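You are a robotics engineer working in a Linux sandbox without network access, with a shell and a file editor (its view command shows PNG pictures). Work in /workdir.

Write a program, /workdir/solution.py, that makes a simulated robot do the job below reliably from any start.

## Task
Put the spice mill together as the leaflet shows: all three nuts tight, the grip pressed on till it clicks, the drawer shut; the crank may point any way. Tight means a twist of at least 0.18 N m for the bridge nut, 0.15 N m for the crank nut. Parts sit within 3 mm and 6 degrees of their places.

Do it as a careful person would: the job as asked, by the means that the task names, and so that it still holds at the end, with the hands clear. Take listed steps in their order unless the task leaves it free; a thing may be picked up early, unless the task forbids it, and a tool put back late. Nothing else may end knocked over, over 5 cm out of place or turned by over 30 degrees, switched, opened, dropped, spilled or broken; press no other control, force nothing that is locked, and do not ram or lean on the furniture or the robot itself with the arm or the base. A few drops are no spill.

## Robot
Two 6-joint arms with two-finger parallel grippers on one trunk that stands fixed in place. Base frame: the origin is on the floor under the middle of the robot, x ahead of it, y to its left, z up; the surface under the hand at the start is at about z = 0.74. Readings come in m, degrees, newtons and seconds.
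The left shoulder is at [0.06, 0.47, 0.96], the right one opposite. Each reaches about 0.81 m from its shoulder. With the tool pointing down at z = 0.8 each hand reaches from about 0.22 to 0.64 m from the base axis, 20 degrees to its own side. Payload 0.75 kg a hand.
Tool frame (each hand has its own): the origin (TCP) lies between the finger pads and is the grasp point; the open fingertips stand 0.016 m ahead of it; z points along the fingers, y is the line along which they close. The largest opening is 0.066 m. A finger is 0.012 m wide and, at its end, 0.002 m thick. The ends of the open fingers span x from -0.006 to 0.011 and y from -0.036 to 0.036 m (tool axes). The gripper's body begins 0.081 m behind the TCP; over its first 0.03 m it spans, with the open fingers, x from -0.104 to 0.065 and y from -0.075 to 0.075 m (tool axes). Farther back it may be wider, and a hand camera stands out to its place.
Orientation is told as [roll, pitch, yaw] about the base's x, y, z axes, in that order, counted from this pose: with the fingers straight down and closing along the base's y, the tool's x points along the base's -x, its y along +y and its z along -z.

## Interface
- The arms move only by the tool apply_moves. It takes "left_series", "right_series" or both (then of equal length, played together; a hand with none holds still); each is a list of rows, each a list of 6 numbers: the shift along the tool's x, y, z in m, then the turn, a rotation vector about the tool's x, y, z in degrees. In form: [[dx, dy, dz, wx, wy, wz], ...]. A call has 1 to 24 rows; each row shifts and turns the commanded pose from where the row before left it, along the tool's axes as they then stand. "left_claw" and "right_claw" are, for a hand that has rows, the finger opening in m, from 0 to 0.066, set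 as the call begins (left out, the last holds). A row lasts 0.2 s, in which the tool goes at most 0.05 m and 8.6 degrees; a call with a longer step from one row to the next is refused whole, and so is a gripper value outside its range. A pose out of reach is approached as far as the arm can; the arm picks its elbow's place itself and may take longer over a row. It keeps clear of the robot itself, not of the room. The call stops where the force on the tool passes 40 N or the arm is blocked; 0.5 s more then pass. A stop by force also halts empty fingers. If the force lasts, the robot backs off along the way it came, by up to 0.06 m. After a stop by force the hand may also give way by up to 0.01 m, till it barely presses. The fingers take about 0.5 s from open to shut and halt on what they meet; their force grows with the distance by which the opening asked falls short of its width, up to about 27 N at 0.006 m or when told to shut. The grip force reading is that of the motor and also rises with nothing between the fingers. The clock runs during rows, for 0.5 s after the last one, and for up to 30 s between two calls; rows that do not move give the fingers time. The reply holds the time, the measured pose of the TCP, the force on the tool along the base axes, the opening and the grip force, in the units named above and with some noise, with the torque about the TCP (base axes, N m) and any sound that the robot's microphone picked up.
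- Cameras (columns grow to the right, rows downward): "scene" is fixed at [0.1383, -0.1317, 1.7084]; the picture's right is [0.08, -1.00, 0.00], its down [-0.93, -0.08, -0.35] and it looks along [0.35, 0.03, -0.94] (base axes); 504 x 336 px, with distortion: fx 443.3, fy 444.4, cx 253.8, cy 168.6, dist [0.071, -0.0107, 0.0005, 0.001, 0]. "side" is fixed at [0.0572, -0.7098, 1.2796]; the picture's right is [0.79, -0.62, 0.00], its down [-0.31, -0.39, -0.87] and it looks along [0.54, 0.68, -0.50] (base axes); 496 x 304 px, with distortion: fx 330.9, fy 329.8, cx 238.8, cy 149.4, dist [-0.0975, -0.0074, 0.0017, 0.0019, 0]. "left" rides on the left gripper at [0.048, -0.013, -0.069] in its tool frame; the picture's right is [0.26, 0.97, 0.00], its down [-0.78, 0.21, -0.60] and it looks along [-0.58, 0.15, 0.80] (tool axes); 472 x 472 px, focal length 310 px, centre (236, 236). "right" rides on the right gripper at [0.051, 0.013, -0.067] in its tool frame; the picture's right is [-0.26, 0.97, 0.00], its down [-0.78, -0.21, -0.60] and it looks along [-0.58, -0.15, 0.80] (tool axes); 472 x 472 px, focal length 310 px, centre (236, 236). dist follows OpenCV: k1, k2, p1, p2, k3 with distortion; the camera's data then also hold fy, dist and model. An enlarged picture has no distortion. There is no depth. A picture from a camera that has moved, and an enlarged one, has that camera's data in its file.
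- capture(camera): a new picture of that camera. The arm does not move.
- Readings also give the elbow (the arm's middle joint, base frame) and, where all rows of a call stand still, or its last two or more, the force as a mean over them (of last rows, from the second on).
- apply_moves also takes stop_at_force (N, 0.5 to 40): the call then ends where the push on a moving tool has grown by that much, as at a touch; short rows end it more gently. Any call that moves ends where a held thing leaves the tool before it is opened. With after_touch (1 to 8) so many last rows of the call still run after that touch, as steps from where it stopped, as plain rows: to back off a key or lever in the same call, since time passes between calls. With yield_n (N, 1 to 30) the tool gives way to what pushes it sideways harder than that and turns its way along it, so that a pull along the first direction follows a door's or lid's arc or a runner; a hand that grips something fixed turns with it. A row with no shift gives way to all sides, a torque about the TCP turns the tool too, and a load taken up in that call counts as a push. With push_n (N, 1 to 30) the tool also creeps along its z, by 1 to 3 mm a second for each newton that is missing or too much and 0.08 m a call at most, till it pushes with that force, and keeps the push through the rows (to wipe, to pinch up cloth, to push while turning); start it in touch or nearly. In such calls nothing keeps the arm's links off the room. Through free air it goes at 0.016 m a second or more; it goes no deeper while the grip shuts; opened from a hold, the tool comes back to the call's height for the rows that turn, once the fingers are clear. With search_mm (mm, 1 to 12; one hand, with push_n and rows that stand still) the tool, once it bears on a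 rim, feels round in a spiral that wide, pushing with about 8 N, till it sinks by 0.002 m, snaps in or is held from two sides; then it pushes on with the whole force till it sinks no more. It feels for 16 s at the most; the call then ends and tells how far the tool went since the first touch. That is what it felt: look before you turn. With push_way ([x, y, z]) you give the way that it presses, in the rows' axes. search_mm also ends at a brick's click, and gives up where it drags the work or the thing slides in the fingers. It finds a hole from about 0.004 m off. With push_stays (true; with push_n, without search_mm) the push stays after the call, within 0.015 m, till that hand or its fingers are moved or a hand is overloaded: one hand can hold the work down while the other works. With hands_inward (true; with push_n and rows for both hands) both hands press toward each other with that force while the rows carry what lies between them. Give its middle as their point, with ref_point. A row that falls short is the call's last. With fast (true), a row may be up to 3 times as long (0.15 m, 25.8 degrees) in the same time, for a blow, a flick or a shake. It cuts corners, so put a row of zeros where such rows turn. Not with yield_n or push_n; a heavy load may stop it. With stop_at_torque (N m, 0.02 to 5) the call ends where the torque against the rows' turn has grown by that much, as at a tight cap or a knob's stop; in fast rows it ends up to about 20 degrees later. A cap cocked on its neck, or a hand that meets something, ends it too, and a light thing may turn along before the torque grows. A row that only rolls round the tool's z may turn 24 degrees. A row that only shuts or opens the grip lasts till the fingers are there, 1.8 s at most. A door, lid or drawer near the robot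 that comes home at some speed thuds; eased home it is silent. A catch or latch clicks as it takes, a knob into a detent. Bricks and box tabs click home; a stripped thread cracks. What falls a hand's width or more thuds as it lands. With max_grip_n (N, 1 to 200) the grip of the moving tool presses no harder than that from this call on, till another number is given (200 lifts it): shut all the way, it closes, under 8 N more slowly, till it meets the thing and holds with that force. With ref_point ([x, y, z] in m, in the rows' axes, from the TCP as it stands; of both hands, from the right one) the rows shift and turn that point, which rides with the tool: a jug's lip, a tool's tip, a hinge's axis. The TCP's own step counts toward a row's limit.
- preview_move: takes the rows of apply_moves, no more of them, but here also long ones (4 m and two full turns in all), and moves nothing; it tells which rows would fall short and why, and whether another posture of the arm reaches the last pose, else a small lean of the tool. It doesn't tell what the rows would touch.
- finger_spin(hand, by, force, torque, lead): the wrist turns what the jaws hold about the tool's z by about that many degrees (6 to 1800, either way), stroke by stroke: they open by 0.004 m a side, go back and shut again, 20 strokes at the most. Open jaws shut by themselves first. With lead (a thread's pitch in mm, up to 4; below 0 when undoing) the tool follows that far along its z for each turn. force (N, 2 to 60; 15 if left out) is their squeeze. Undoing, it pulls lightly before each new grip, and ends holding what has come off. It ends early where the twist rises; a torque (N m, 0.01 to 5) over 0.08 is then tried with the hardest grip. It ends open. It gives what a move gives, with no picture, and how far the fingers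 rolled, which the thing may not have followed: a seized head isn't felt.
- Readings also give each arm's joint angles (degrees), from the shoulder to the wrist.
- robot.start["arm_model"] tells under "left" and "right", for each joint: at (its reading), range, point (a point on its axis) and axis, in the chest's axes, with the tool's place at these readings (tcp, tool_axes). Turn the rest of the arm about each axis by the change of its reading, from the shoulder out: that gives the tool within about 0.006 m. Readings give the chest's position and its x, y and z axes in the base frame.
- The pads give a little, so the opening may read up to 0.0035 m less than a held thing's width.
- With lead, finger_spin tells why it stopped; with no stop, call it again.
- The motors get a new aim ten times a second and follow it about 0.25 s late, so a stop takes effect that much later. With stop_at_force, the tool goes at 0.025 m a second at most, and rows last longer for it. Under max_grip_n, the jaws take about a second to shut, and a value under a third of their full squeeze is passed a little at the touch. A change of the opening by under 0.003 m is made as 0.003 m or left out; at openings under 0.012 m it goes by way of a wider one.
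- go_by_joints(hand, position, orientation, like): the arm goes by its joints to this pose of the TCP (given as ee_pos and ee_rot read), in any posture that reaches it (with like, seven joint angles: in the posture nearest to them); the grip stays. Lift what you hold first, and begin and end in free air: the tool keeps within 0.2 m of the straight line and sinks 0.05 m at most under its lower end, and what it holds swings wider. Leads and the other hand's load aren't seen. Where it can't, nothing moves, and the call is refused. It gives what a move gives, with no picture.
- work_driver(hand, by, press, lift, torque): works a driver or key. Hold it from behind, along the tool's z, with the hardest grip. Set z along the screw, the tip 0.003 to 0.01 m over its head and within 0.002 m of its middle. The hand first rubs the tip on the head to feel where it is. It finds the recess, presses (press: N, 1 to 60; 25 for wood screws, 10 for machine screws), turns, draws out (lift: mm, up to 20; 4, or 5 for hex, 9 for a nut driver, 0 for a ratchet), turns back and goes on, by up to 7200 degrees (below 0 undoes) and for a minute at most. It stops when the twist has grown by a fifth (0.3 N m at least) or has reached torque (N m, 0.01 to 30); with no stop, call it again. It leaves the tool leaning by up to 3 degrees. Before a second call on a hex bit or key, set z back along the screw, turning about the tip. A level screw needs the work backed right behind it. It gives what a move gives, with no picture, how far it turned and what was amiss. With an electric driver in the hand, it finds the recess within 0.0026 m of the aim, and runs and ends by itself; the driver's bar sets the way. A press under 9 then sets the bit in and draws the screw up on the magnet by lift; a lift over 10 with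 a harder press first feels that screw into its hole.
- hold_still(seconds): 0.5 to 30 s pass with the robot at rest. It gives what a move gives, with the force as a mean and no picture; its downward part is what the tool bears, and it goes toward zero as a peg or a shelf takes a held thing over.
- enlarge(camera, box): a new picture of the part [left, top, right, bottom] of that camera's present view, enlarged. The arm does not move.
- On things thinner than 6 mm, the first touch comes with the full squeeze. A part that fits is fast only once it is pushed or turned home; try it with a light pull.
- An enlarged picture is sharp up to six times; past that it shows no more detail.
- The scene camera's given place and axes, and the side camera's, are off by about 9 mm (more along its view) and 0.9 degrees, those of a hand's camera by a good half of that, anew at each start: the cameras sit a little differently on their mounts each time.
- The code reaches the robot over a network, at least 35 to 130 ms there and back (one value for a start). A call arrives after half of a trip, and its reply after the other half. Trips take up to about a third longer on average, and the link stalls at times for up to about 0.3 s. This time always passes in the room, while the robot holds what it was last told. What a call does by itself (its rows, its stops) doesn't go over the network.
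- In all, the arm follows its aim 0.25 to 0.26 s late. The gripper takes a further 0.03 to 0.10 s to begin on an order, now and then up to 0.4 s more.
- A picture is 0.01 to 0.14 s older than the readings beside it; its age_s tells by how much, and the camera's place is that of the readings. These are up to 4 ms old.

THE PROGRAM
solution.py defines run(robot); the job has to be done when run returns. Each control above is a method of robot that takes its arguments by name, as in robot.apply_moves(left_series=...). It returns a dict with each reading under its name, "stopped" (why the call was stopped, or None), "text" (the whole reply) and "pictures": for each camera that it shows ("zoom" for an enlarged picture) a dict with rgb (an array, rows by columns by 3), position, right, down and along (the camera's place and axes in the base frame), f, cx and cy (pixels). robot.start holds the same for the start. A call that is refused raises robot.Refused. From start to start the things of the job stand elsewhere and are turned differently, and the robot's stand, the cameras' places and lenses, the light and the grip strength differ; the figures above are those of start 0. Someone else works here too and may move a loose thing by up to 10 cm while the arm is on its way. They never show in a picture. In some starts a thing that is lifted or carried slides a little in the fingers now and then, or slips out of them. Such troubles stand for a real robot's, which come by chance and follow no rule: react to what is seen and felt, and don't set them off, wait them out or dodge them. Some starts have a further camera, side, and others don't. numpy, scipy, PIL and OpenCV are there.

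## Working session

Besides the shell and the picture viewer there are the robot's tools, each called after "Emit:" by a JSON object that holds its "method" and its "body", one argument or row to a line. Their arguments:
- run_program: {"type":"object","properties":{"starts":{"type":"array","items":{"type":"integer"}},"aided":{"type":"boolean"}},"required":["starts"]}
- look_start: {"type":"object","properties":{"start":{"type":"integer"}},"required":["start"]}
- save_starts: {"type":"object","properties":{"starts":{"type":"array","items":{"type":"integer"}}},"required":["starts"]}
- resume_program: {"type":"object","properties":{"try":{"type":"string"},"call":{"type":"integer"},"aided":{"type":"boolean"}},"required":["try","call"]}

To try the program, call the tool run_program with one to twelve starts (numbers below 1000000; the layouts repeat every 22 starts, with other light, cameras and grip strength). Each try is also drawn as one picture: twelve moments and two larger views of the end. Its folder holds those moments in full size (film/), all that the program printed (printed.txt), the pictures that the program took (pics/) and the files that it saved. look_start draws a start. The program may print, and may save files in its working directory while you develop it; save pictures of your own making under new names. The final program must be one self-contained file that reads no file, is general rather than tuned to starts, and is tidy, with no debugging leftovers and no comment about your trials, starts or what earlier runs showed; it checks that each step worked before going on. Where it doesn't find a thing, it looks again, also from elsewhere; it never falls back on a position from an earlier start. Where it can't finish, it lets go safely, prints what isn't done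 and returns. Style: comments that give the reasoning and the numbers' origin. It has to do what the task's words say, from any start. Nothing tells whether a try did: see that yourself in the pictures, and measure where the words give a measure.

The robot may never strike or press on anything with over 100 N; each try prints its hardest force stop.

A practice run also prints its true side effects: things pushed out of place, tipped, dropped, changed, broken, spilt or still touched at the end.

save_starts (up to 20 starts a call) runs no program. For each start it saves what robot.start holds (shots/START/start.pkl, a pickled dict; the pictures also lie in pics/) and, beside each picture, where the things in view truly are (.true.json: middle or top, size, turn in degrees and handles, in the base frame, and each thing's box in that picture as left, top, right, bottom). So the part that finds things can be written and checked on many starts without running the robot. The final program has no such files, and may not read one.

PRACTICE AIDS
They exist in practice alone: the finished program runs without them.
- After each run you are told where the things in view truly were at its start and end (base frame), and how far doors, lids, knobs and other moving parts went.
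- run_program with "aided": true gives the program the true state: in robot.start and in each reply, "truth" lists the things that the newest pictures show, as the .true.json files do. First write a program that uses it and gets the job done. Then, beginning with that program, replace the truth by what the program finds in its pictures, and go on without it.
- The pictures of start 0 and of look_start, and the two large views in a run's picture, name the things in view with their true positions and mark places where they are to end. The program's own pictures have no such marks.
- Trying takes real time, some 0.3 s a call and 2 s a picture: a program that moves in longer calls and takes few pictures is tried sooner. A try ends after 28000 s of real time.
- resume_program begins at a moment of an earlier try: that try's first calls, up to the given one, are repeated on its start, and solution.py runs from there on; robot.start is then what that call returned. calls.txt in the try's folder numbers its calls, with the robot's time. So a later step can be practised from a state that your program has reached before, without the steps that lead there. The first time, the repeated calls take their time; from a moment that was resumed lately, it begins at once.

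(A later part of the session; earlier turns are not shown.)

Emit:
{"method": "run_program", "body": {
  "starts": [28,23,32,34],
  "aided": true
}}

```text
start 28: the program ran to its end; ended at 1512 s after 983 calls; force stops 0; side effects: none; picture: runs/043_start28/film.png
truly, at the start (base frame, m): spice drawer middle [0.348, 0.296, 0.756], turned -101.0 degrees; burr spindle middle [0.524, 0.118, 0.805], turned -76.0 degrees; ring burr middle [0.604, 0.204, 0.753], turned 17.0 degrees; copper hopper middle [0.337, 0.424, 0.757], turned -40.0 degrees; mill bridge middle [0.231, -0.139, 0.747], turned 108.0 degrees; mill crank middle [0.34, -0.276, 0.752], turned 85.0 degrees; bridge nut middle [0.411, 0.136, 0.748], turned -18.0 degrees; bridge nut middle [0.494, -0.058, 0.748], turned 139.0 degrees; crank nut middle [0.475, -0.121, 0.749], turned 23.0 degrees; crank grip middle [0.211, -0.004, 0.752], turned -165.0 degrees; spindle block middle [0.524, 0.118, 0.749], turned -76.0 degrees; leaflet middle [0.701, -0.076, 0.873], turned -96.0 degrees
truly, at the end (base frame, m): spice drawer middle [0.421, 0.03, 0.764], turned -90.0 degrees; burr spindle middle [0.437, 0.03, 0.845], turned -178.0 degrees; ring burr middle [0.437, 0.03, 0.811], turned -24.0 degrees; copper hopper middle [0.436, 0.031, 0.831], turned -101.0 degrees; mill bridge middle [0.437, 0.03, 0.855], turned 90.0 degrees; mill crank middle [0.407, 0.015, 0.896], turned -154.0 degrees; bridge nut middle [0.437, 0.078, 0.87], turned 30.0 degrees; bridge nut middle [0.437, -0.018, 0.87], turned 101.0 degrees; crank nut middle [0.437, 0.03, 0.905], turned -27.0 degrees; crank grip middle [0.375, -0.001, 0.911], turned -77.0 degrees; steel infuser middle [0.347, 0.56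, 0.763], turned -90.0 degrees; drip dish middle [0.237, 0.59, 0.748], turned -90.0 degrees; water tank middle [0.477, 0.64, 0.791], turned -90.0 degrees; cacao vial middle [0.427, -0.67, 0.784], turned -69.0 degrees; drip nozzle middle [0.471, 0.56, 0.768], turned -90.0 degrees; small oak shelf middle [0.339, 0.71, 0.747], turned -90.0 degrees
  0.37] 0 [-1.4 -1.1  1. ]
    sink [-0.81 -0.43  4.35 -0.3   0.3   0.1 ] 0 [-1.8 -2.5  0. ]
    sink [ 1.37  1.26  2.27  0.59 -0.04  0.15] 0 [0.3 0.1 1.6]
    sink [ 2.58  0.68  1.04  0.37 -0.23 -0.24] 0 [ 0.3 -0.6  0.6]
   see 931 grip 0.99 n160 d [ 1.4   0.17 -0.03  0.22  0.03 -0.62]
   see 933 grip 0.99 n224 d [ 0.12  0.09  0.15  0.45 -0.02 -0.13]
before [ 0.29  0.63  0.8  -0.07 -0.2   0.01]
width 24.8 [-0.31  2.04  0.71 -0.05 -0.29  0.05]
   see 943 grip 0.99 n206 d [ 0.03  0.58  0.13  0.3  -0.59  0.14]
   see 943 grip 0.99 n206 d [ 0.03  0.58  0.13  0.3  -0.59  0.14]
    sink [-1.03  0.74  2.38  0.31  0.08 -0.  ] 0 [1.  0.6 1.8]
    sink [-0.83 -0.06 -1.16 -0.14  0.04  0.  ] 0 [-0.4  0.2  0.8]
   see 950 mill 0.67 n55 d [ 0.67 -0.84  0.85 -0.23  0.2   0.34]
   see 950 crank 0.85 n137 d [ 0.55  0.23  0.45 -0.01 -0.06 -0.17]
   see 951 grip 0.96 n205 d [-0.05 -0.07  0.01 -0.16  0.09  0.5 ]
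   see 951 grip 0.96 n205 d [-0.05 -0.07  0.01 -0.16  0.09  0.5 ]
    sink [ 0.7  -0.01  1.57  0.01  0.23 -0.15] 0 [0.1 0.4 1. ]
    sink [ 0.08 -0.84 -0.84 -0.16  0.15  0.13] 0 [0.3 0.3 1.1]
    sink [-1.75  2.27 11.68 -0.17  0.   -0.04] 2.1 [-1.4 -1.8  0.4]
    sink [-2.05  4.59 12.03  0.37 -0.23  0.18] 5.5 [-1.8 -0.2  1.6]
    sink [-2.18  4.68  8.44  0.13 -0.04  0.15] 0 [-1.6 -1.4  1.3]
    sink [-2.36  5.67  5.32  0.16  0.03  0.23] 0 [-2.1 -0.2  0.4]
    sink [-2.61  6.07  2.43  0.1   0.15  0.21] 0 [-2.8 -2.1  1.7]
    sink [-2.9   8.11  2.12  0.47 -0.02  0.23] 2.6 [-3.  -0.1  3.8]
    sink [-3.23  8.73  1.93  0.54 -0.12  0.28] 5.4 [-2.6 -1.   5.5]
  LEFT grip 15.5 1.9 [-3.23  8.73  1.93  0.54 -0.12  0.28]
   see 967 grip 0.93 n167 d [-0.05 -0.05  0.   -0.    0.04  0.55]
   see 967 grip 0.93 n167 d [-0.05 -0.05  0.   -0.    0.04  0.55]
  FOLLOWED [-2.69  8.92  1.86  0.54 -0.21  0.76]
    press [ 1.35 -4.31 -6.   -0.27  0.11 -0.38] [-4.6 -0.5  9.9] 
    press [ 2.14 -4.83 -6.   -0.43  0.15 -0.54] [-4.1  1.3 13.9] 
    press [ 2.44 -4.86 -6.   -0.56  0.37 -0.53] [-4.6  1.2 16.3] 
   ! 971 {'heard': 'snap'}
    press [ 2.41 -4.13 -6.   -0.61  0.27 -0.29] [-7.2  0.4 19.2] snap
   see 978 mill 0.69 n123 d [ 0.63 -0.34 -0.18  0.11 -0.07  0.07]
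   see 978 grip 0.05 n45 d [-0.07 -0.11 -2.13 -0.04  0.03  0.  ]
   see 979 mill 0.72 n123 d [ 0.67 -0.25 -0.19  0.06 -0.05  0.05]
   see 979 grip 1.00 n50 d [ 2.65 -8.44  1.83 -0.96  0.46  0.  ]
  SEATED grip 1.0 50 [ 2.64 -8.44  1.84 -0.96  0.46  0.  ]
CHECKPOINT 12 call 980 t 1505.9 wall 1907
END t 1512.4 calls 983 wall 1911

start 23: the program ran to its end; ended at 767 s after 556 calls; force stops 0; side effects: none; picture: runs/043_start23/film.png
truly, at the start (base frame, m): spice drawer middle [0.336, 0.236, 0.756], turned -79.0 degrees; burr spindle middle [0.487, 0.167, 0.805], turned -69.0 degrees; ring burr middle [0.342, 0.135, 0.753], turned -93.0 degrees; copper hopper middle [0.629, 0.295, 0.757], turned -1.0 degrees; mill bridge middle [0.232, -0.13, 0.747], turned 91.0 degrees; mill crank middle [0.482, -0.087, 0.752], turned 174.0 degrees; bridge nut middle [0.418, -0.256, 0.748], turned 110.0 degrees; bridge nut middle [0.364, -0.071, 0.748], turned -103.0 degrees; crank nut middle [0.303, -0.078, 0.749], turned 134.0 degrees; crank grip middle [0.559, 0.013, 0.752], turned 128.0 degrees; spindle block middle [0.487, 0.167, 0.749], turned -69.0 degrees
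truly, at the end (base frame, m): spice drawer middle [0.471, 0.03, 0.764], turned -90.0 degrees; burr spindle middle [0.487, 0.167, 0.805], turned -69.0 degrees; ring burr middle [0.342, 0.135, 0.753], turned -93.0 degrees; copper hopper middle [0.629, 0.295, 0.757], turned -1.0 degrees; mill bridge middle [0.237, -0.099, 0.747], turned 111.0 degrees; mill crank middle [0.482, -0.087, 0.752], turned 174.0 degrees; bridge nut middle [0.418, -0.256, 0.748], turned 110.0 degrees; bridge nut middle [0.364, -0.072, 0.748], turned -103.0 degrees; crank nut middle [0.3, -0.091, 0.749], turned 135.0 degrees; crank grip middle [0.559, 0.013, 0.752], turned 128.0 degrees; drip dish middle [0.287, 0.59, 0.748], turned -90.0 degrees; steel infuser middle [0.397, 0.56, 0.763], turned -90.0 degrees; cacao vial middle [0.477, -0.67, 0.784], turned -69.0 degrees; small oak shelf middle [0.389, 0.71, 0.747], turned -90.0 degrees; water tank middle [0.527, 0.64, 0.791], turned -90.0 degrees; drip nozzle middle [0.521, 0.56, 0.768], turned -90.0 degrees
  32.91  0.  ] [-256.47  -98.42    0.      0.      0.    132.2 ]
   see 428 bridge 0.19 n190 d [ 2.54 -4.02 -0.51  0.01  0.05  0.76]
Trying to stand the spindle in the body: the bridge is not where it was.
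survey bridge 0.06 [-216.33 -473.28    0.      0.      0.    178.75]
survey bridge 0.0 None
survey bridge 0.59 [-260.65 -106.39    0.      0.      0.    110.9 ]
SHOVE bridge right 0.5 [-251.46 -178.39   21.5  -165.08   41.09   36.6 ] [19.   32.91  0.  ] [-258.16  -95.43    0.      0.      0.    132.35]
   see 453 bridge 0.33 n229 d [ 3.75 -7.69 -4.44  0.21  0.34 -0.36]
Trying to stand the spindle in the body: the bridge is not where it was.
survey bridge 0.06 [-216.93 -472.63    0.      0.      0.      0.2 ]
survey bridge 0.0 None
survey bridge 0.67 [-259.96 -106.83   -0.      0.      0.    110.86]
SHOVE bridge right 0.5 [-250.79 -178.83   21.5  -165.01   41.26   36.58] [19.   32.91  0.  ] [-258.65  -93.48   -0.      0.      0.    131.31]
   see 478 bridge 0.32 n220 d [ 3.   -7.42 -4.18  0.23  0.31 -0.33]
Trying to stand the spindle in the body: the bridge is not where it was.
survey bridge 0.06 [ 231.88 -475.25    0.      0.      0.     -0.36]
survey bridge 0.0 None
survey bridge 0.59 [-258.72 -110.22   -0.      0.      0.    110.82]
SHOVE bridge right 0.5 [-249.59 -182.26   21.5  -164.78   41.84   36.53] [19.   32.91  0.  ] [-256.63  -98.31   -0.      0.      0.    131.94]
   see 503 bridge 0.21 n204 d [ 3.22 -3.66 -1.01  0.02  0.1   0.41]
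Trying to stand the spindle in the body: the bridge is not where it was.
survey bridge 0.06 [-216.99 -472.63    0.      0.      0.      0.21]
survey bridge 0.0 None
survey bridge 0.67 [-259.22 -108.75    0.      0.      0.    111.31]
SHOVE bridge right 0.5 [-249.92 -180.87   21.5  -164.86   41.63   36.55] [19.   32.91  0.  ] [-256.5   -98.61    0.      0.      0.    132.87]
   see 528 bridge 0.21 n175 d [ 0.91  1.32 -0.11 -0.01  0.06  0.32]
Trying to stand the spindle in the body: the bridge is not where it was.
survey bridge 0.07 [ 231.9  -475.05    0.      0.      0.      0.  ]
survey bridge 0.0 None
survey bridge 0.72 [-257.77 -112.54    0.      0.      0.    110.85]
SHOVE bridge right 0.5 [-248.64 -184.61   21.5  -164.62   42.27   36.49] [19.   32.91  0.  ] [-256.06  -99.91    0.      0.      0.    131.58]
   see 553 bridge 0.21 n185 d [ 2.83 -3.93 -1.1   0.04  0.09  0.54]
Trying to stand the spindle in the body: the bridge is not where it was.
GAVE UP stand the spindle in the body
END t 767.2 calls 556 wall 908

start 32: the program ran to its end; ended at 2090 s after 1305 calls; force stops 0; side effects: none; picture: runs/043_start32/film.png
truly, at the start (base frame, m): spice drawer middle [0.431, 0.15, 0.756], turned -125.0 degrees; burr spindle middle [0.638, 0.092, 0.805], turned -93.0 degrees; ring burr middle [0.434, -0.039, 0.753], turned 84.0 degrees; copper hopper middle [0.475, 0.329, 0.757], turned 111.0 degrees; mill bridge middle [0.662, -0.231, 0.747], turned -94.0 degrees; mill crank middle [0.452, -0.285, 0.752], turned 149.0 degrees; bridge nut middle [0.347, -0.055, 0.748], turned 14.0 degrees; bridge nut middle [0.542, -0.204, 0.748], turned 7.0 degrees; crank nut middle [0.492, -0.13, 0.749], turned -53.0 degrees; crank grip middle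 [0.337, -0.237, 0.752], turned 150.0 degrees; spindle block middle [0.638, 0.092, 0.749], turned -93.0 degrees
truly, at the end (base frame, m): spice drawer middle [0.571, -0.021, 0.764], turned -90.0 degrees; burr spindle middle [0.587, -0.02, 0.846], turned -149.0 degrees; ring burr middle [0.587, -0.02, 0.811], turned 34.0 degrees; copper hopper middle [0.586, -0.02, 0.831], turned -29.0 degrees; mill bridge middle [0.565, -0.033, 0.855], turned -88.0 degrees; mill crank middle [0.559, -0.04, 0.896], turned -145.0 degrees; bridge nut middle [0.587, 0.028, 0.87], turned 121.0 degrees; bridge nut middle [0.587, -0.068, 0.87], turned 122.0 degrees; crank nut middle [0.587, -0.02, 0.905], turned 161.0 degrees; crank grip middle [0.53, -0.06, 0.911], turned -178.0 degrees; drip dish middle [0.387, 0.54, 0.748], turned -90.0 degrees; steel infuser middle [0.497, 0.51, 0.763], turned -90.0 degrees; tank lid middle [0.372, 0.72, 0.753], turned -90.0 degrees; small oak shelf middle [0.489, 0.66, 0.747], turned -90.0 degrees
 [-0.14 -0.13  0.01] 23.1
   see 1246 mill 0.00 n0 d [0. 0. 0. 0. 0. 0.]
   see 1246 cap 0.80 n77 d [  0.    -1.14   0.57   0.12  -0.05 -17.13]
  HEIGHT cap 46 -1.46 0.8 [ 0.   -1.14  0.57] True 26 875.6137814684001
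CHECKPOINT 11 call 1255 t 2020.6 wall 2545
==== STEP 12 press the grip on call 1255 t 2020.6
   see 1257 crank 0.77 n75 d [ 0.41 -0.28  0.18  0.12 -0.1  -0.45]
  CRANK 0.77 [   0.41   -0.28  144.18    0.17    0.11 -144.45]
PLAN grip right 0.0 0.1 [-5.79  0.   29.39] 40 [-56.95 -40.7  153.7    0.     0.    35.55]
   see 1260 grip 1.00 n165 d [ 0.57  1.71  0.39 -0.2   0.12 -0.23]
   see 1262 grip 0.98 n227 d [-0.11  0.09 -0.08 -0.08  0.15  0.  ]
before [-0.47 -0.46  1.   -0.    0.17 -0.16]
width 25.2 [ 0.01 -0.25  0.69  0.12  0.02 -0.14]
   see 1274 grip 0.96 n214 d [-0.4  -0.53  0.05 -0.4  -0.18  0.03]
   see 1274 grip 0.96 n214 d [-0.4  -0.53  0.05 -0.4  -0.18  0.03]
    sink [ 1.    0.15 -0.34 -0.08  0.09  0.1 ] 0 [ 0.6 -0.1  0.7]
   see 1280 mill 0.13 n102 d [-0.21 -0.82  0.1   0.05  0.04 -0.07]
   see 1280 crank 0.75 n122 d [ 0.16 -0.8   0.17  0.07  0.03 -0.26]
   see 1281 grip 0.93 n212 d [ 0.22 -0.06 -1.34 -0.32 -0.29  0.35]
   see 1281 grip 0.93 n212 d [ 0.22 -0.06 -1.34 -0.32 -0.29  0.36]
    sink [-0.55 -0.6  -2.89 -0.09  0.26 -0.06] 0 [0.5 0.7 1.2]
    sink [-0.12 -0.59 15.03  0.09  0.11 -0.26] 0 [-0.8 -0.7  0.8]
    sink [ 0.06 -0.41 13.81  0.04  0.21 -0.16] 0 [-1.2 -1.   2.2]
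    sink [ 0.57  0.82 14.47  0.11 -0.4   0.3 ] 3.7 [-2.5 -1.9  3.9]
    sink [ 0.45  0.68 13.41  0.03 -0.56  0.3 ] 0 [-2.4 -2.   4.3]
    sink [ 0.37  0.73  4.18 -0.37 -0.1   0.2 ] 0 [-0.4 -1.8  1.6]
    sink [ 0.88  1.65  3.08 -0.22 -0.36  0.24] 0 [-0.4 -0.6  3.4]
    sink [ 1.33  2.2   3.44 -0.06 -0.49  0.32] 3.4 [-3.3 -2.   5. ]
    sink [ 1.38  2.76  3.61  0.11 -0.63  0.4 ] 6.5 [-5.  -3.2  7.6]
  LEFT grip 15.5 3.6 [ 1.38  2.76  3.61  0.11 -0.63  0.4 ]
   see 1294 grip 0.94 n213 d [-1.36 -1.03  0.08 -2.58  3.45 -0.37]
   see 1294 grip 0.94 n213 d [-1.36 -1.03  0.08 -2.6   3.47 -0.38]
  FOLLOWED [ 0.95  1.59  3.97 -2.44  2.65 -0.16]
    press [-1.19 -1.46 -6.    1.22 -1.33  0.08] [-6.7 -4.5 13.2] 
   ! 1296 {'heard': 'snap'}
    press [-0.94 -2.02 -6.    0.55 -0.58  0.02] [-5.6 -4.7 14.9] snap
   see 1301 mill 0.52 n135 d [ 0.46 -0.36  0.04  0.16  0.16 -0.05]
   see 1301 grip 0.78 n54 d [-1.37  0.56  0.97 -0.22  0.03 -0.  ]
  SEATED grip 0.78 54 [-1.37  0.56  0.97 -0.22  0.03 -0.  ]
CHECKPOINT 12 call 1302 t 2082.3 wall 2652
END t 2089.5 calls 1305 wall 2662

start 34: the program ran to its end; ended at 1909 s after 1016 calls; force stops 0; side effects: none; picture: runs/043_start34/film.png
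truly, at the start (base frame, m): spice drawer middle [0.282, 0.049, 0.756], turned -34.0 degrees; burr spindle middle [0.494, 0.249, 0.805], turned -108.0 degrees; ring burr middle [0.321, 0.162, 0.753], turned 9.0 degrees; copper hopper middle [0.325, 0.361, 0.757], turned -82.0 degrees; mill bridge middle [0.407, -0.072, 0.747], turned 141.0 degrees; mill crank middle [0.446, 0.162, 0.752], turned -8.0 degrees; bridge nut middle [0.59, -0.345, 0.748], turned -151.0 degrees; bridge nut middle [0.429, -0.24, 0.748], turned -95.0 degrees; crank nut middle [0.663, -0.193, 0.749], turned -6.0 degrees; crank grip middle [0.631, 0.02, 0.752], turned -159.0 degrees; spindle block middle [0.494, 0.249, 0.749], turned -108.0 degrees
truly, at the end (base frame, m): spice drawer middle [0.521, 0.031, 0.764], turned -90.0 degrees; burr spindle middle [0.697, 0.097, 0.749], turned 7.0 degrees; ring burr middle [0.321, 0.162, 0.753], turned 9.0 degrees; copper hopper middle [0.325, 0.361, 0.757], turned -82.0 degrees; mill bridge middle [0.407, -0.072, 0.747], turned 141.0 degrees; mill crank middle [0.446, 0.162, 0.752], turned -8.0 degrees; bridge nut middle [0.59, -0.345, 0.748], turned -151.0 degrees; bridge nut middle [0.429, -0.24, 0.748], turned -95.0 degrees; crank nut middle [0.663, -0.193, 0.749], turned -6.0 degrees; crank grip middle [0.597, 0.11, 0.752], turned 161.0 degrees; drip dish middle [0.337, 0.59, 0.748], turned -90.0 degrees; steel infuser middle [0.447, 0.56, 0.763], turned -90.0 degrees; small oak shelf middle [0.439, 0.71, 0.747], turned -90.0 degrees; tank lid middle [0.322, 0.77, 0.753], turned -90.0 degrees; cacao vial middle [0.527, -0.67, 0.784], turned -69.0 degrees; water tank middle [0.577, 0.64, 0.791], turned -90.0 degrees
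n': 'row 1 (row 1: the arm would meet the other arm; short by 0.008 m and 0.0 degrees)'}
   ! 968 {'right hand out of reach, approached as far as the arm can': 'row 1 (row 1: the arm would meet the other arm; short by 0.012 m and 1.0 degrees)'}
   ! 969 {'right hand out of reach, approached as far as the arm can': 'row 1 (row 1: the arm would meet the other arm; short by 0.05 m and 3.0 degrees)'}
   ! 970 {'left hand out of reach, approached as far as the arm can': 'row 1 (row 1: the arm would meet the other arm; short by 0.004 m and 0.0 degrees)'}
   ! 971 {'left hand out of reach, approached as far as the arm can': 'row 1 (row 1: the arm would meet the other arm; short by 0.004 m and 2.0 degrees)'}
   ! 972 {'left hand out of reach, approached as far as the arm can': 'row 1 (row 1: the arm would meet the other arm; short by 0.006 m and 2.0 degrees)'}
   ! 973 {'left hand out of reach, approached as far as the arm can': 'row 1 (row 1: the arm would meet the other arm; short by 0.006 m and 2.0 degrees)'}
   ! 974 {'left hand out of reach, approached as far as the arm can': 'row 1 (row 1: the arm would meet the other arm; short by 0.022 m and 8.0 degrees)'}
   see 975 spindle 0.75 n154 d [-0.01  0.03  0.01  0.03 -0.03  0.09]
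   see 975 spindle 0.77 n166 d [ 0.03 -0.01 -0.11  0.06  0.1   0.05]
   ! 980 {'right hand out of reach, approached as far as the arm can': 'row 2 (row 2: the arm would meet the other arm; short by 0.016 m and 0.0 degrees)'}
   ! 981 {'right hand out of reach, approached as far as the arm can': 'row 1 (row 1: the arm would meet the other arm; short by 0.011 m and 1.0 degrees)'}
inspect spindle 0.48 [145.66 143.48  13.24  65.94  77.7  -60.  ]
Trying to stand the spindle in the body: no hand can get at the spindle.
survey block 0.84 [-46.44 221.3    0.     0.     0.    72.1 ]
   see 998 spindle 0.01 n43 d [ 0.04  0.01 -0.    0.   -0.01 -0.  ]
survey spindle 0.59 [161.46  19.89  13.24 -71.19  74.55  64.78]
inspect spindle 0.45 [158.59  20.43  13.24 -72.69  73.6   66.14]
Trying to stand the spindle in the body: no hand can get at the spindle.
survey block 0.84 [-46.44 221.26   0.     0.     0.    72.14]
   see 1013 spindle 0.00 n44 d [ 0.03  0.02  0.    0.   -0.   -0.  ]
survey spindle 0.58 [161.4   20.03  13.24 -71.11  74.6   64.71]
inspect spindle 0.53 [158.2   20.88  13.24 -72.78  73.54  66.22]
Trying to stand the spindle in the body: no hand can get at the spindle.
GAVE UP stand the spindle in the body
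END t 1908.9 calls 1016 wall 2523
```

```bash
cd /workdir; wc -l src/*.py; ls runs | tail -12
```

```text
    93 src/00_head.py
   136 src/10_shapes.py
   160 src/20_vision.py
   208 src/30_arm.py
   184 src/40_plan.py
   163 src/50_survey.py
   265 src/60_job.py
   267 src/70_handle.py
   231 src/75_clear.py
   292 src/80_steps.py
   300 src/90_job.py
  2299 total
041_start14
041_start25
041_start26
041_start28
042_start22
042_start23
042_start28
042_start32
043_start23
043_start28
043_start32
043_start34
```

```bash
cd /workdir; grep -E "====|Trying|GAVE|PLAN|CARRY|SHOVE|inspect|survey|SEATED|LEFT|FOLLOWED|HEIGHT|CRANK|SHUT|  !" runs/043_start34/printed.txt | cut -c1-220 | head -120
```

```text
==== STEP 0 find the mill and its parts call 0 t 0
survey drawer 0.84 [-248.91   27.82    0.      0.      0.     55.85]
survey block 0.83 [-43.03 218.86   0.     0.     0.    72.12]
survey hopper 0.81 [-212.22  331.35    0.      0.      0.      0.42]
survey bridge 0.8 [-129.77 -102.15    0.      0.      0.    140.65]
survey crank 0.7 [-124.39  136.54   -0.      0.      0.     -7.93]
survey ring 0.9 [-216.48  131.99    0.      0.      0.      0.08]
survey nut 0.78 [-108.13 -270.33    0.      0.      0.     -0.12]
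survey nut 0.79 [  53.31 -374.82    0.      0.      0.      0.56]
survey cap 0.84 [ 125.68 -222.91    0.      0.      0.     -4.87]
survey grip 1.0 [ 84.     1.91   7.74  31.48  70.46 -40.87]
==== STEP 1 put the drawer in call 88 t 94.2
PLAN drawer left 0.4 0.6 [-14.92  -0.    26.46] 20 [-30.09 328.61   0.     0.     0.    20.  ] left 0.4 0.4 [-21.08   0.    26.46] 20 [-52.   0.   9.   0.   3.   0.]
CARRY drawer left 0.4 0.6 [ -14.92   -0.     26.46 -177.27    0.     31.26] [-30.09 328.61   0.     0.     0.    20.  ]
==== STEP 2 shut the drawer call 208 t 251.5
  SHUT -0.5373735997030806 0.9 [ 1.61  0.82  1.03 -0.02 -0.81 -0.1 ]
==== STEP 3 stand the spindle in the body call 234 t 284.2
PLAN spindle left 0.3 0.5 [-4.5   0.   87.79] 30 [  0.    0.   59.5   0.    0.  -40. ]
SHOVE grip left 2.3 [ 65.58 -20.53  98.38  77.6  119.   -29.36] [27.   46.77  0.  ] [ 92.96  33.51   7.74  10.18  74.71 -13.21]
inspect grip 0.99 [ 99.36  25.42   7.74   9.87  74.74 -12.81]
SHOVE grip left 1.4 [101.55   1.23  98.38  58.9  127.39 -22.2 ] [-13.98  52.16   0.  ] [ 96.65  69.88   7.74  20.67  73.18 -26.84]
inspect grip 0.0 None
Trying to stand the spindle in the body: the grip is not where it seemed to be.
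survey grip 0.27 [-261.13 -457.81    7.74 -100.63   16.    130.67]
survey grip 0.99 [100.92  53.13   7.74 -10.9   74.64  14.15]
SHOVE grip left 0.6 [116.08  40.61  98.38  40.67 133.11 -15.22] [-38.18  38.18   0.  ] [79.25 88.06  7.74 -5.99 75.03  7.78]
inspect grip 0.95 [ 83.58  70.52   7.74 -39.34  67.73  51.08]
   ! 369 {'left hand out of reach, approached as far as the arm can': 'row 2 (row 2: the arm would meet the other arm; short by 0.013 m and 1.0 degrees)'}
   ! 370 {'left hand out of reach, approached as far as the arm can': 'row 1 (row 1: the arm would meet the other arm; short by 0.007 m and 0.0 degrees)'}
   ! 371 {'left hand out of reach, approached as far as the arm can': 'row 1 (row 1: the arm would meet the other arm; short by 0.045 m and 0.0 degrees)'}
   ! 372 {'left hand out of reach, approached as far as the arm can': 'row 1 (row 1: the arm would meet the other arm; short by 0.049 m and 0.0 degrees)'}
   ! 376 {'left hand out of reach, approached as far as the arm can': 'row 1 (row 1: the arm would meet the other arm; short by 0.047 m and 3.0 degrees)'}
  LEFT spindle 11 110.5 [ 32.3   54.14 110.55  -1.59  -3.42   5.8 ]
   ! 377 {'left hand out of reach, approached as far as the arm can': 'row 1 (row 1: the arm would meet the other arm; short by 0.004 m and 1.0 degrees)'}
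   ! 380 {'left hand out of reach, approached as far as the arm can': 'row 18 (row 18: the arm would meet the other arm; short by 0.003 m and 0.0 degrees)'}
   ! 381 {'left hand out of reach, approached as far as the arm can': 'row 1 (row 1: the arm would meet the other arm; short by 0.05 m and 3.0 degrees)'}
  LEFT spindle 11 109.9 [ 32.14  54.04 109.9   -1.45  -3.43   5.91]
   ! 382 {'left hand out of reach, approached as far as the arm can': 'row 1 (row 1: the arm would meet the other arm; short by 0.005 m and 1.0 degrees)'}
   ! 386 {'left hand out of reach, approached as far as the arm can': 'row 1 (row 1: the arm would meet the other arm; short by 0.048 m and 4.0 degrees)'}
  LEFT spindle 11 109.0 [ 31.76  54.89 109.01  -1.46  -3.42   5.95]
   ! 387 {'stopped': 'stopped in row 4 (left hand): the arm was blocked (hand on the other arm); the commanded pose is now the measured one', 'stopped in row 4
   ! 396 {'left hand out of reach, approached as far as the arm can': 'row 1 (row 1: the arm would meet the other arm; short by 0.046 m and 2.0 degrees)'}
   ! 398 {'left hand out of reach, approached as far as the arm can': 'row 1 (row 1: the arm would meet the other arm; short by 0.049 m and 2.0 degrees)'}
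   ! 400 {'left hand out of reach, approached as far as the arm can': 'row 1 (row 1: the arm would meet the other arm; short by 0.046 m and 2.0 degrees)'}
   ! 401 {'left hand out of reach, approached as far as the arm can': 'row 2 (row 2: the arm would meet the other arm; short by 0.003 m and 0.0 degrees)'}
   ! 402 {'left hand out of reach, approached as far as the arm can': 'row 1 (row 1: the arm would meet the other arm; short by 0.047 m and 2.0 degrees)'}
   ! 403 {'left hand out of reach, approached as far as the arm can': 'row 22 (row 22: the arm would meet the other arm; short by 0.003 m and 0.0 degrees)'}
   ! 404 {'left hand out of reach, approached as far as the arm can': 'row 1 (row 1: the arm would meet the other arm; short by 0.047 m and 2.0 degrees)'}
   ! 405 {'left hand out of reach, approached as far as the arm can': 'row 1 (row 1: the arm would meet the other arm; short by 0.003 m and 0.0 degrees)'}
   ! 406 {'left hand out of reach, approached as far as the arm can': 'row 1 (row 1: the arm would meet the other arm; short by 0.046 m and 2.0 degrees)'}
   ! 408 {'left hand out of reach, approached as far as the arm can': 'row 1 (row 1: the arm would meet the other arm; short by 0.028 m and 3.0 degrees)'}
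  LEFT spindle 11 101.3 [ 23.24  23.47 101.28   0.57  -0.34   3.19]
   ! 418 {'left hand out of reach, approached as far as the arm can': 'row 1 (row 1: the arm would meet the other arm; short by 0.004 m and 0.0 degrees)'}
   ! 422 {'left hand out of reach, approached as far as the arm can': 'row 1 (row 1: the arm would meet the other arm; short by 0.028 m and 3.0 degrees)'}
   ! 432 {'left hand out of reach, approached as far as the arm can': 'row 24 (row 24: the arm would meet the other arm; short by 0.003 m and 0.0 degrees)'}
   ! 433 {'left hand out of reach, approached as far as the arm can': 'row 1 (row 1: the arm would meet the other arm; short by 0.049 m and 2.0 degrees)'}
  LEFT spindle 11 100.3 [ 25.58  24.05 100.35   0.39  -0.38   3.22]
   ! 434 {'left hand out of reach, approached as far as the arm can': 'row 1 (row 1: the arm would meet the other arm; short by 0.004 m and 0.0 degrees)'}
   ! 438 {'left hand out of reach, approached as far as the arm can': 'row 1 (row 1: the arm would meet the other arm; short by 0.045 m and 2.0 degrees)'}
   ! 439 {'left hand out of reach, approached as far as the arm can': 'row 1 (row 1: the arm would meet the other arm; short by 0.003 m and 0.0 degrees)'}
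   ! 440 {'left hand out of reach, approached as far as the arm can': 'row 1 (row 1: the arm would meet the other arm; short by 0.051 m and 2.0 degrees)'}
   ! 442 {'left hand out of reach, approached as far as the arm can': 'row 1 (row 1: the arm would meet the other arm; short by 0.048 m and 2.0 degrees)'}
  LEFT spindle 11 100.1 [ 23.41  24.54 100.1    0.54  -0.28   3.25]
   ! 443 {'left hand out of reach, approached as far as the arm can': 'row 1 (row 1: the arm would meet the other arm; short by 0.004 m and 0.0 degrees)'}
   ! 447 {'left hand out of reach, approached as far as the arm can': 'row 1 (row 1: the arm would meet the other arm; short by 0.046 m and 2.0 degrees)'}
   ! 448 {'left hand out of reach, approached as far as the arm can': 'row 1 (row 1: the arm would meet the other arm; short by 0.003 m and 0.0 degrees)'}
   ! 449 {'left hand out of reach, approached as far as the arm can': 'row 1 (row 1: the arm would meet the other arm; short by 0.049 m and 2.0 degrees)'}
   ! 451 {'left hand out of reach, approached as far as the arm can': 'row 1 (row 1: the arm would meet the other arm; short by 0.047 m and 2.0 degrees)'}
   ! 452 {'left hand out of reach, approached as far as the arm can': 'row 22 (row 22: the arm would meet the other arm; short by 0.003 m and 0.0 degrees)'}
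   ! 453 {'left hand out of reach, approached as far as the arm can': 'row 1 (row 1: the arm would meet the other arm; short by 0.05 m and 2.0 degrees)'}
  LEFT spindle 11 99.2 [25.05 22.04 99.17  0.56 -0.26  3.34]
   ! 454 {'left hand out of reach, approached as far as the arm can': 'row 1 (row 1: the arm would meet the other arm; short by 0.004 m and 0.0 degrees)'}
   ! 458 {'left hand out of reach, approached as far as the arm can': 'row 1 (row 1: the arm would meet the other arm; short by 0.048 m and 2.0 degrees)'}
   ! 460 {'left hand out of reach, approached as far as the arm can': 'row 1 (row 1: the arm would meet the other arm; short by 0.05 m and 2.0 degrees)'}
   ! 461 {'left hand out of reach, approached as far as the arm can': 'row 17 (row 17: the arm would meet the other arm; short by 0.003 m and 0.0 degrees)'}
   ! 462 {'left hand out of reach, approached as far as the arm can': 'row 1 (row 1: the arm would meet the other arm; short by 0.046 m and 2.0 degrees)'}
  LEFT spindle 11 98.4 [25.76 25.1  98.37  0.34 -0.32  3.3 ]
   ! 463 {'left hand out of reach, approached as far as the arm can': 'row 1 (row 1: the arm would meet the other arm; short by 0.005 m and 0.0 degrees)'}
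   ! 467 {'left hand out of reach, approached as far as the arm can': 'row 1 (row 1: the arm would meet the other arm; short by 0.048 m and 2.0 degrees)'}
   ! 469 {'left hand out of reach, approached as far as the arm can': 'row 1 (row 1: the arm would meet the other arm; short by 0.05 m and 2.0 degrees)'}
   ! 471 {'left hand out of reach, approached as far as the arm can': 'row 1 (row 1: the arm would meet the other arm; short by 0.05 m and 2.0 degrees)'}
   ! 473 {'left hand out of reach, approached as far as the arm can': 'row 1 (row 1: the arm would meet the other arm; short by 0.047 m and 2.0 degrees)'}
   ! 475 {'left hand out of reach, approached as far as the arm can': 'row 1 (row 1: the arm would meet the other arm; short by 0.048 m and 2.0 degrees)'}
   ! 477 {'left hand out of reach, approached as far as the arm can': 'row 1 (row 1: the arm would meet the other arm; short by 0.029 m and 3.0 degrees)'}
  LEFT spindle 11 98.7 [23.01 22.65 98.69  0.63 -0.09  3.48]
   ! 478 {'left hand out of reach, approached as far as the arm can': 'row 1 (row 1: the arm would meet the other arm; short by 0.004 m and 0.0 degrees)'}
   ! 482 {'left hand out of reach, approached as far as the arm can': 'row 1 (row 1: the arm would meet the other arm; short by 0.029 m and 3.0 degrees)'}
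   ! 485 {'left hand out of reach, approached as far as the arm can': 'row 1 (row 1: the arm would meet the other arm; short by 0.048 m and 2.0 degrees)'}
   ! 487 {'left hand out of reach, approached as far as the arm can': 'row 1 (row 1: the arm would meet the other arm; short by 0.047 m and 2.0 degrees)'}
   ! 489 {'left hand out of reach, approached as far as the arm can': 'row 1 (row 1: the arm would meet the other arm; short by 0.049 m and 2.0 degrees)'}
   ! 491 {'left hand out of reach, approached as far as the arm can': 'row 1 (row 1: the arm would meet the other arm; short by 0.05 m and 2.0 degrees)'}
   ! 493 {'left hand out of reach, approached as far as the arm can': 'row 1 (row 1: the arm would meet the other arm; short by 0.049 m and 2.0 degrees)'}
   ! 495 {'left hand out of reach, approached as far as the arm can': 'row 1 (row 1: the arm would meet the other arm; short by 0.046 m and 2.0 degrees)'}
   ! 497 {'left hand out of reach, approached as far as the arm can': 'row 1 (row 1: the arm would meet the other arm; short by 0.03 m and 3.0 degrees)'}
  LEFT spindle 11 97.8 [26.59 22.67 97.83  0.45 -0.25  3.4 ]
   ! 501 {'left hand out of reach, approached as far as the arm can': 'row 1 (row 1: the arm would meet the other arm; short by 0.005 m and 0.0 degrees)'}
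Trying to stand the spindle in the body: the spindle did not go into its place.
   ! 502 {'right hand out of reach, approached as far as the arm can': 'row 1 (row 1: the arm would meet the other arm; short by 0.012 m and 1.0 degrees)'}
   ! 503 {'right hand out of reach, approached as far as the arm can': 'row 1 (row 1: the arm would meet the other arm; short by 0.05 m and 3.0 degrees)'}
   ! 504 {'left hand out of reach, approached as far as the arm can': 'row 1 (row 1: the arm would meet the other arm; short by 0.004 m and 0.0 degrees)'}
   ! 505 {'left hand out of reach, approached as far as the arm can': 'row 1 (row 1: the arm would meet the other arm; short by 0.005 m and 0.0 degrees)'}
   ! 506 {'left hand out of reach, approached as far as the arm can': 'row 1 (row 1: the arm would meet the other arm; short by 0.006 m and 0.0 degrees)'}
   ! 507 {'left hand out of reach, approached as far as the arm can': 'row 1 (row 1: the arm would meet the other arm; short by 0.006 m and 0.0 degrees)'}
   ! 508 {'left hand out of reach, approached as far as the arm can': 'row 1 (row 1: the arm would meet the other arm; short by 0.034 m and 0.0 degrees)'}
   ! 509 {'left hand out of reach, approached as far as the arm can': 'row 1 (row 1: the arm would meet the other arm; short by 0.034 m and 0.0 degrees)'}
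   ! 513 {'left hand out of reach, approached as far as the arm can': 'row 1 (row 1: the arm would meet the other arm; short by 0.049 m and 2.0 degrees)'}
   ! 515 {'left hand out of reach, approached as far as the arm can': 'row 1 (row 1: the arm would meet the other arm; short by 0.047 m and 2.0 degrees)'}
   ! 516 {'left hand out of reach, approached as far as the arm can': 'row 1 (row 1: the arm would meet the other arm; short by 0.003 m and 0.0 degrees)'}
   ! 517 {'left hand out of reach, approached as far as the arm can': 'row 1 (row 1: the arm would meet the other arm; short by 0.051 m and 2.0 degrees)'}
   ! 519 {'left hand out of reach, approached as far as the arm can': 'row 1 (row 1: the arm would meet the other arm; short by 0.046 m and 2.0 degrees)'}
   ! 521 {'left hand out of reach, approached as far as the arm can': 'row 1 (row 1: the arm would meet the other arm; short by 0.048 m and 2.0 degrees)'}
   ! 523 {'left hand out of reach, approached as far as the arm can': 'row 1 (row 1: the arm would meet the other arm; short by 0.049 m and 2.0 degrees)'}
  LEFT spindle 11 97.7 [24.75 23.34 97.74  0.5  -0.2   3.53]
   ! 524 {'left hand out of reach, approached as far as the arm can': 'row 1 (row 1: the arm would meet the other arm; short by 0.004 m and 1.0 degrees)'}
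   ! 528 {'left hand out of reach, approached as far as the arm can': 'row 1 (row 1: the arm would meet the other arm; short by 0.03 m and 3.0 degrees)'}
   ! 531 {'left hand out of reach, approached as far as the arm can': 'row 1 (row 1: the arm would meet the other arm; short by 0.049 m and 2.0 degrees)'}
   ! 533 {'left hand out of reach, approached as far as the arm can': 'row 1 (row 1: the arm would meet the other arm; short by 0.048 m and 2.0 degrees)'}
   ! 535 {'left hand out of reach, approached as far as the arm can': 'row 1 (row 1: the arm would meet the other arm; short by 0.047 m and 2.0 degrees)'}
   ! 537 {'left hand out of reach, approached as far as the arm can': 'row 1 (row 1: the arm would meet the other arm; short by 0.05 m and 2.0 degrees)'}
   ! 539 {'left hand out of reach, approached as far as the arm can': 'row 1 (row 1: the arm would meet the other arm; short by 0.048 m and 2.0 degrees)'}
```

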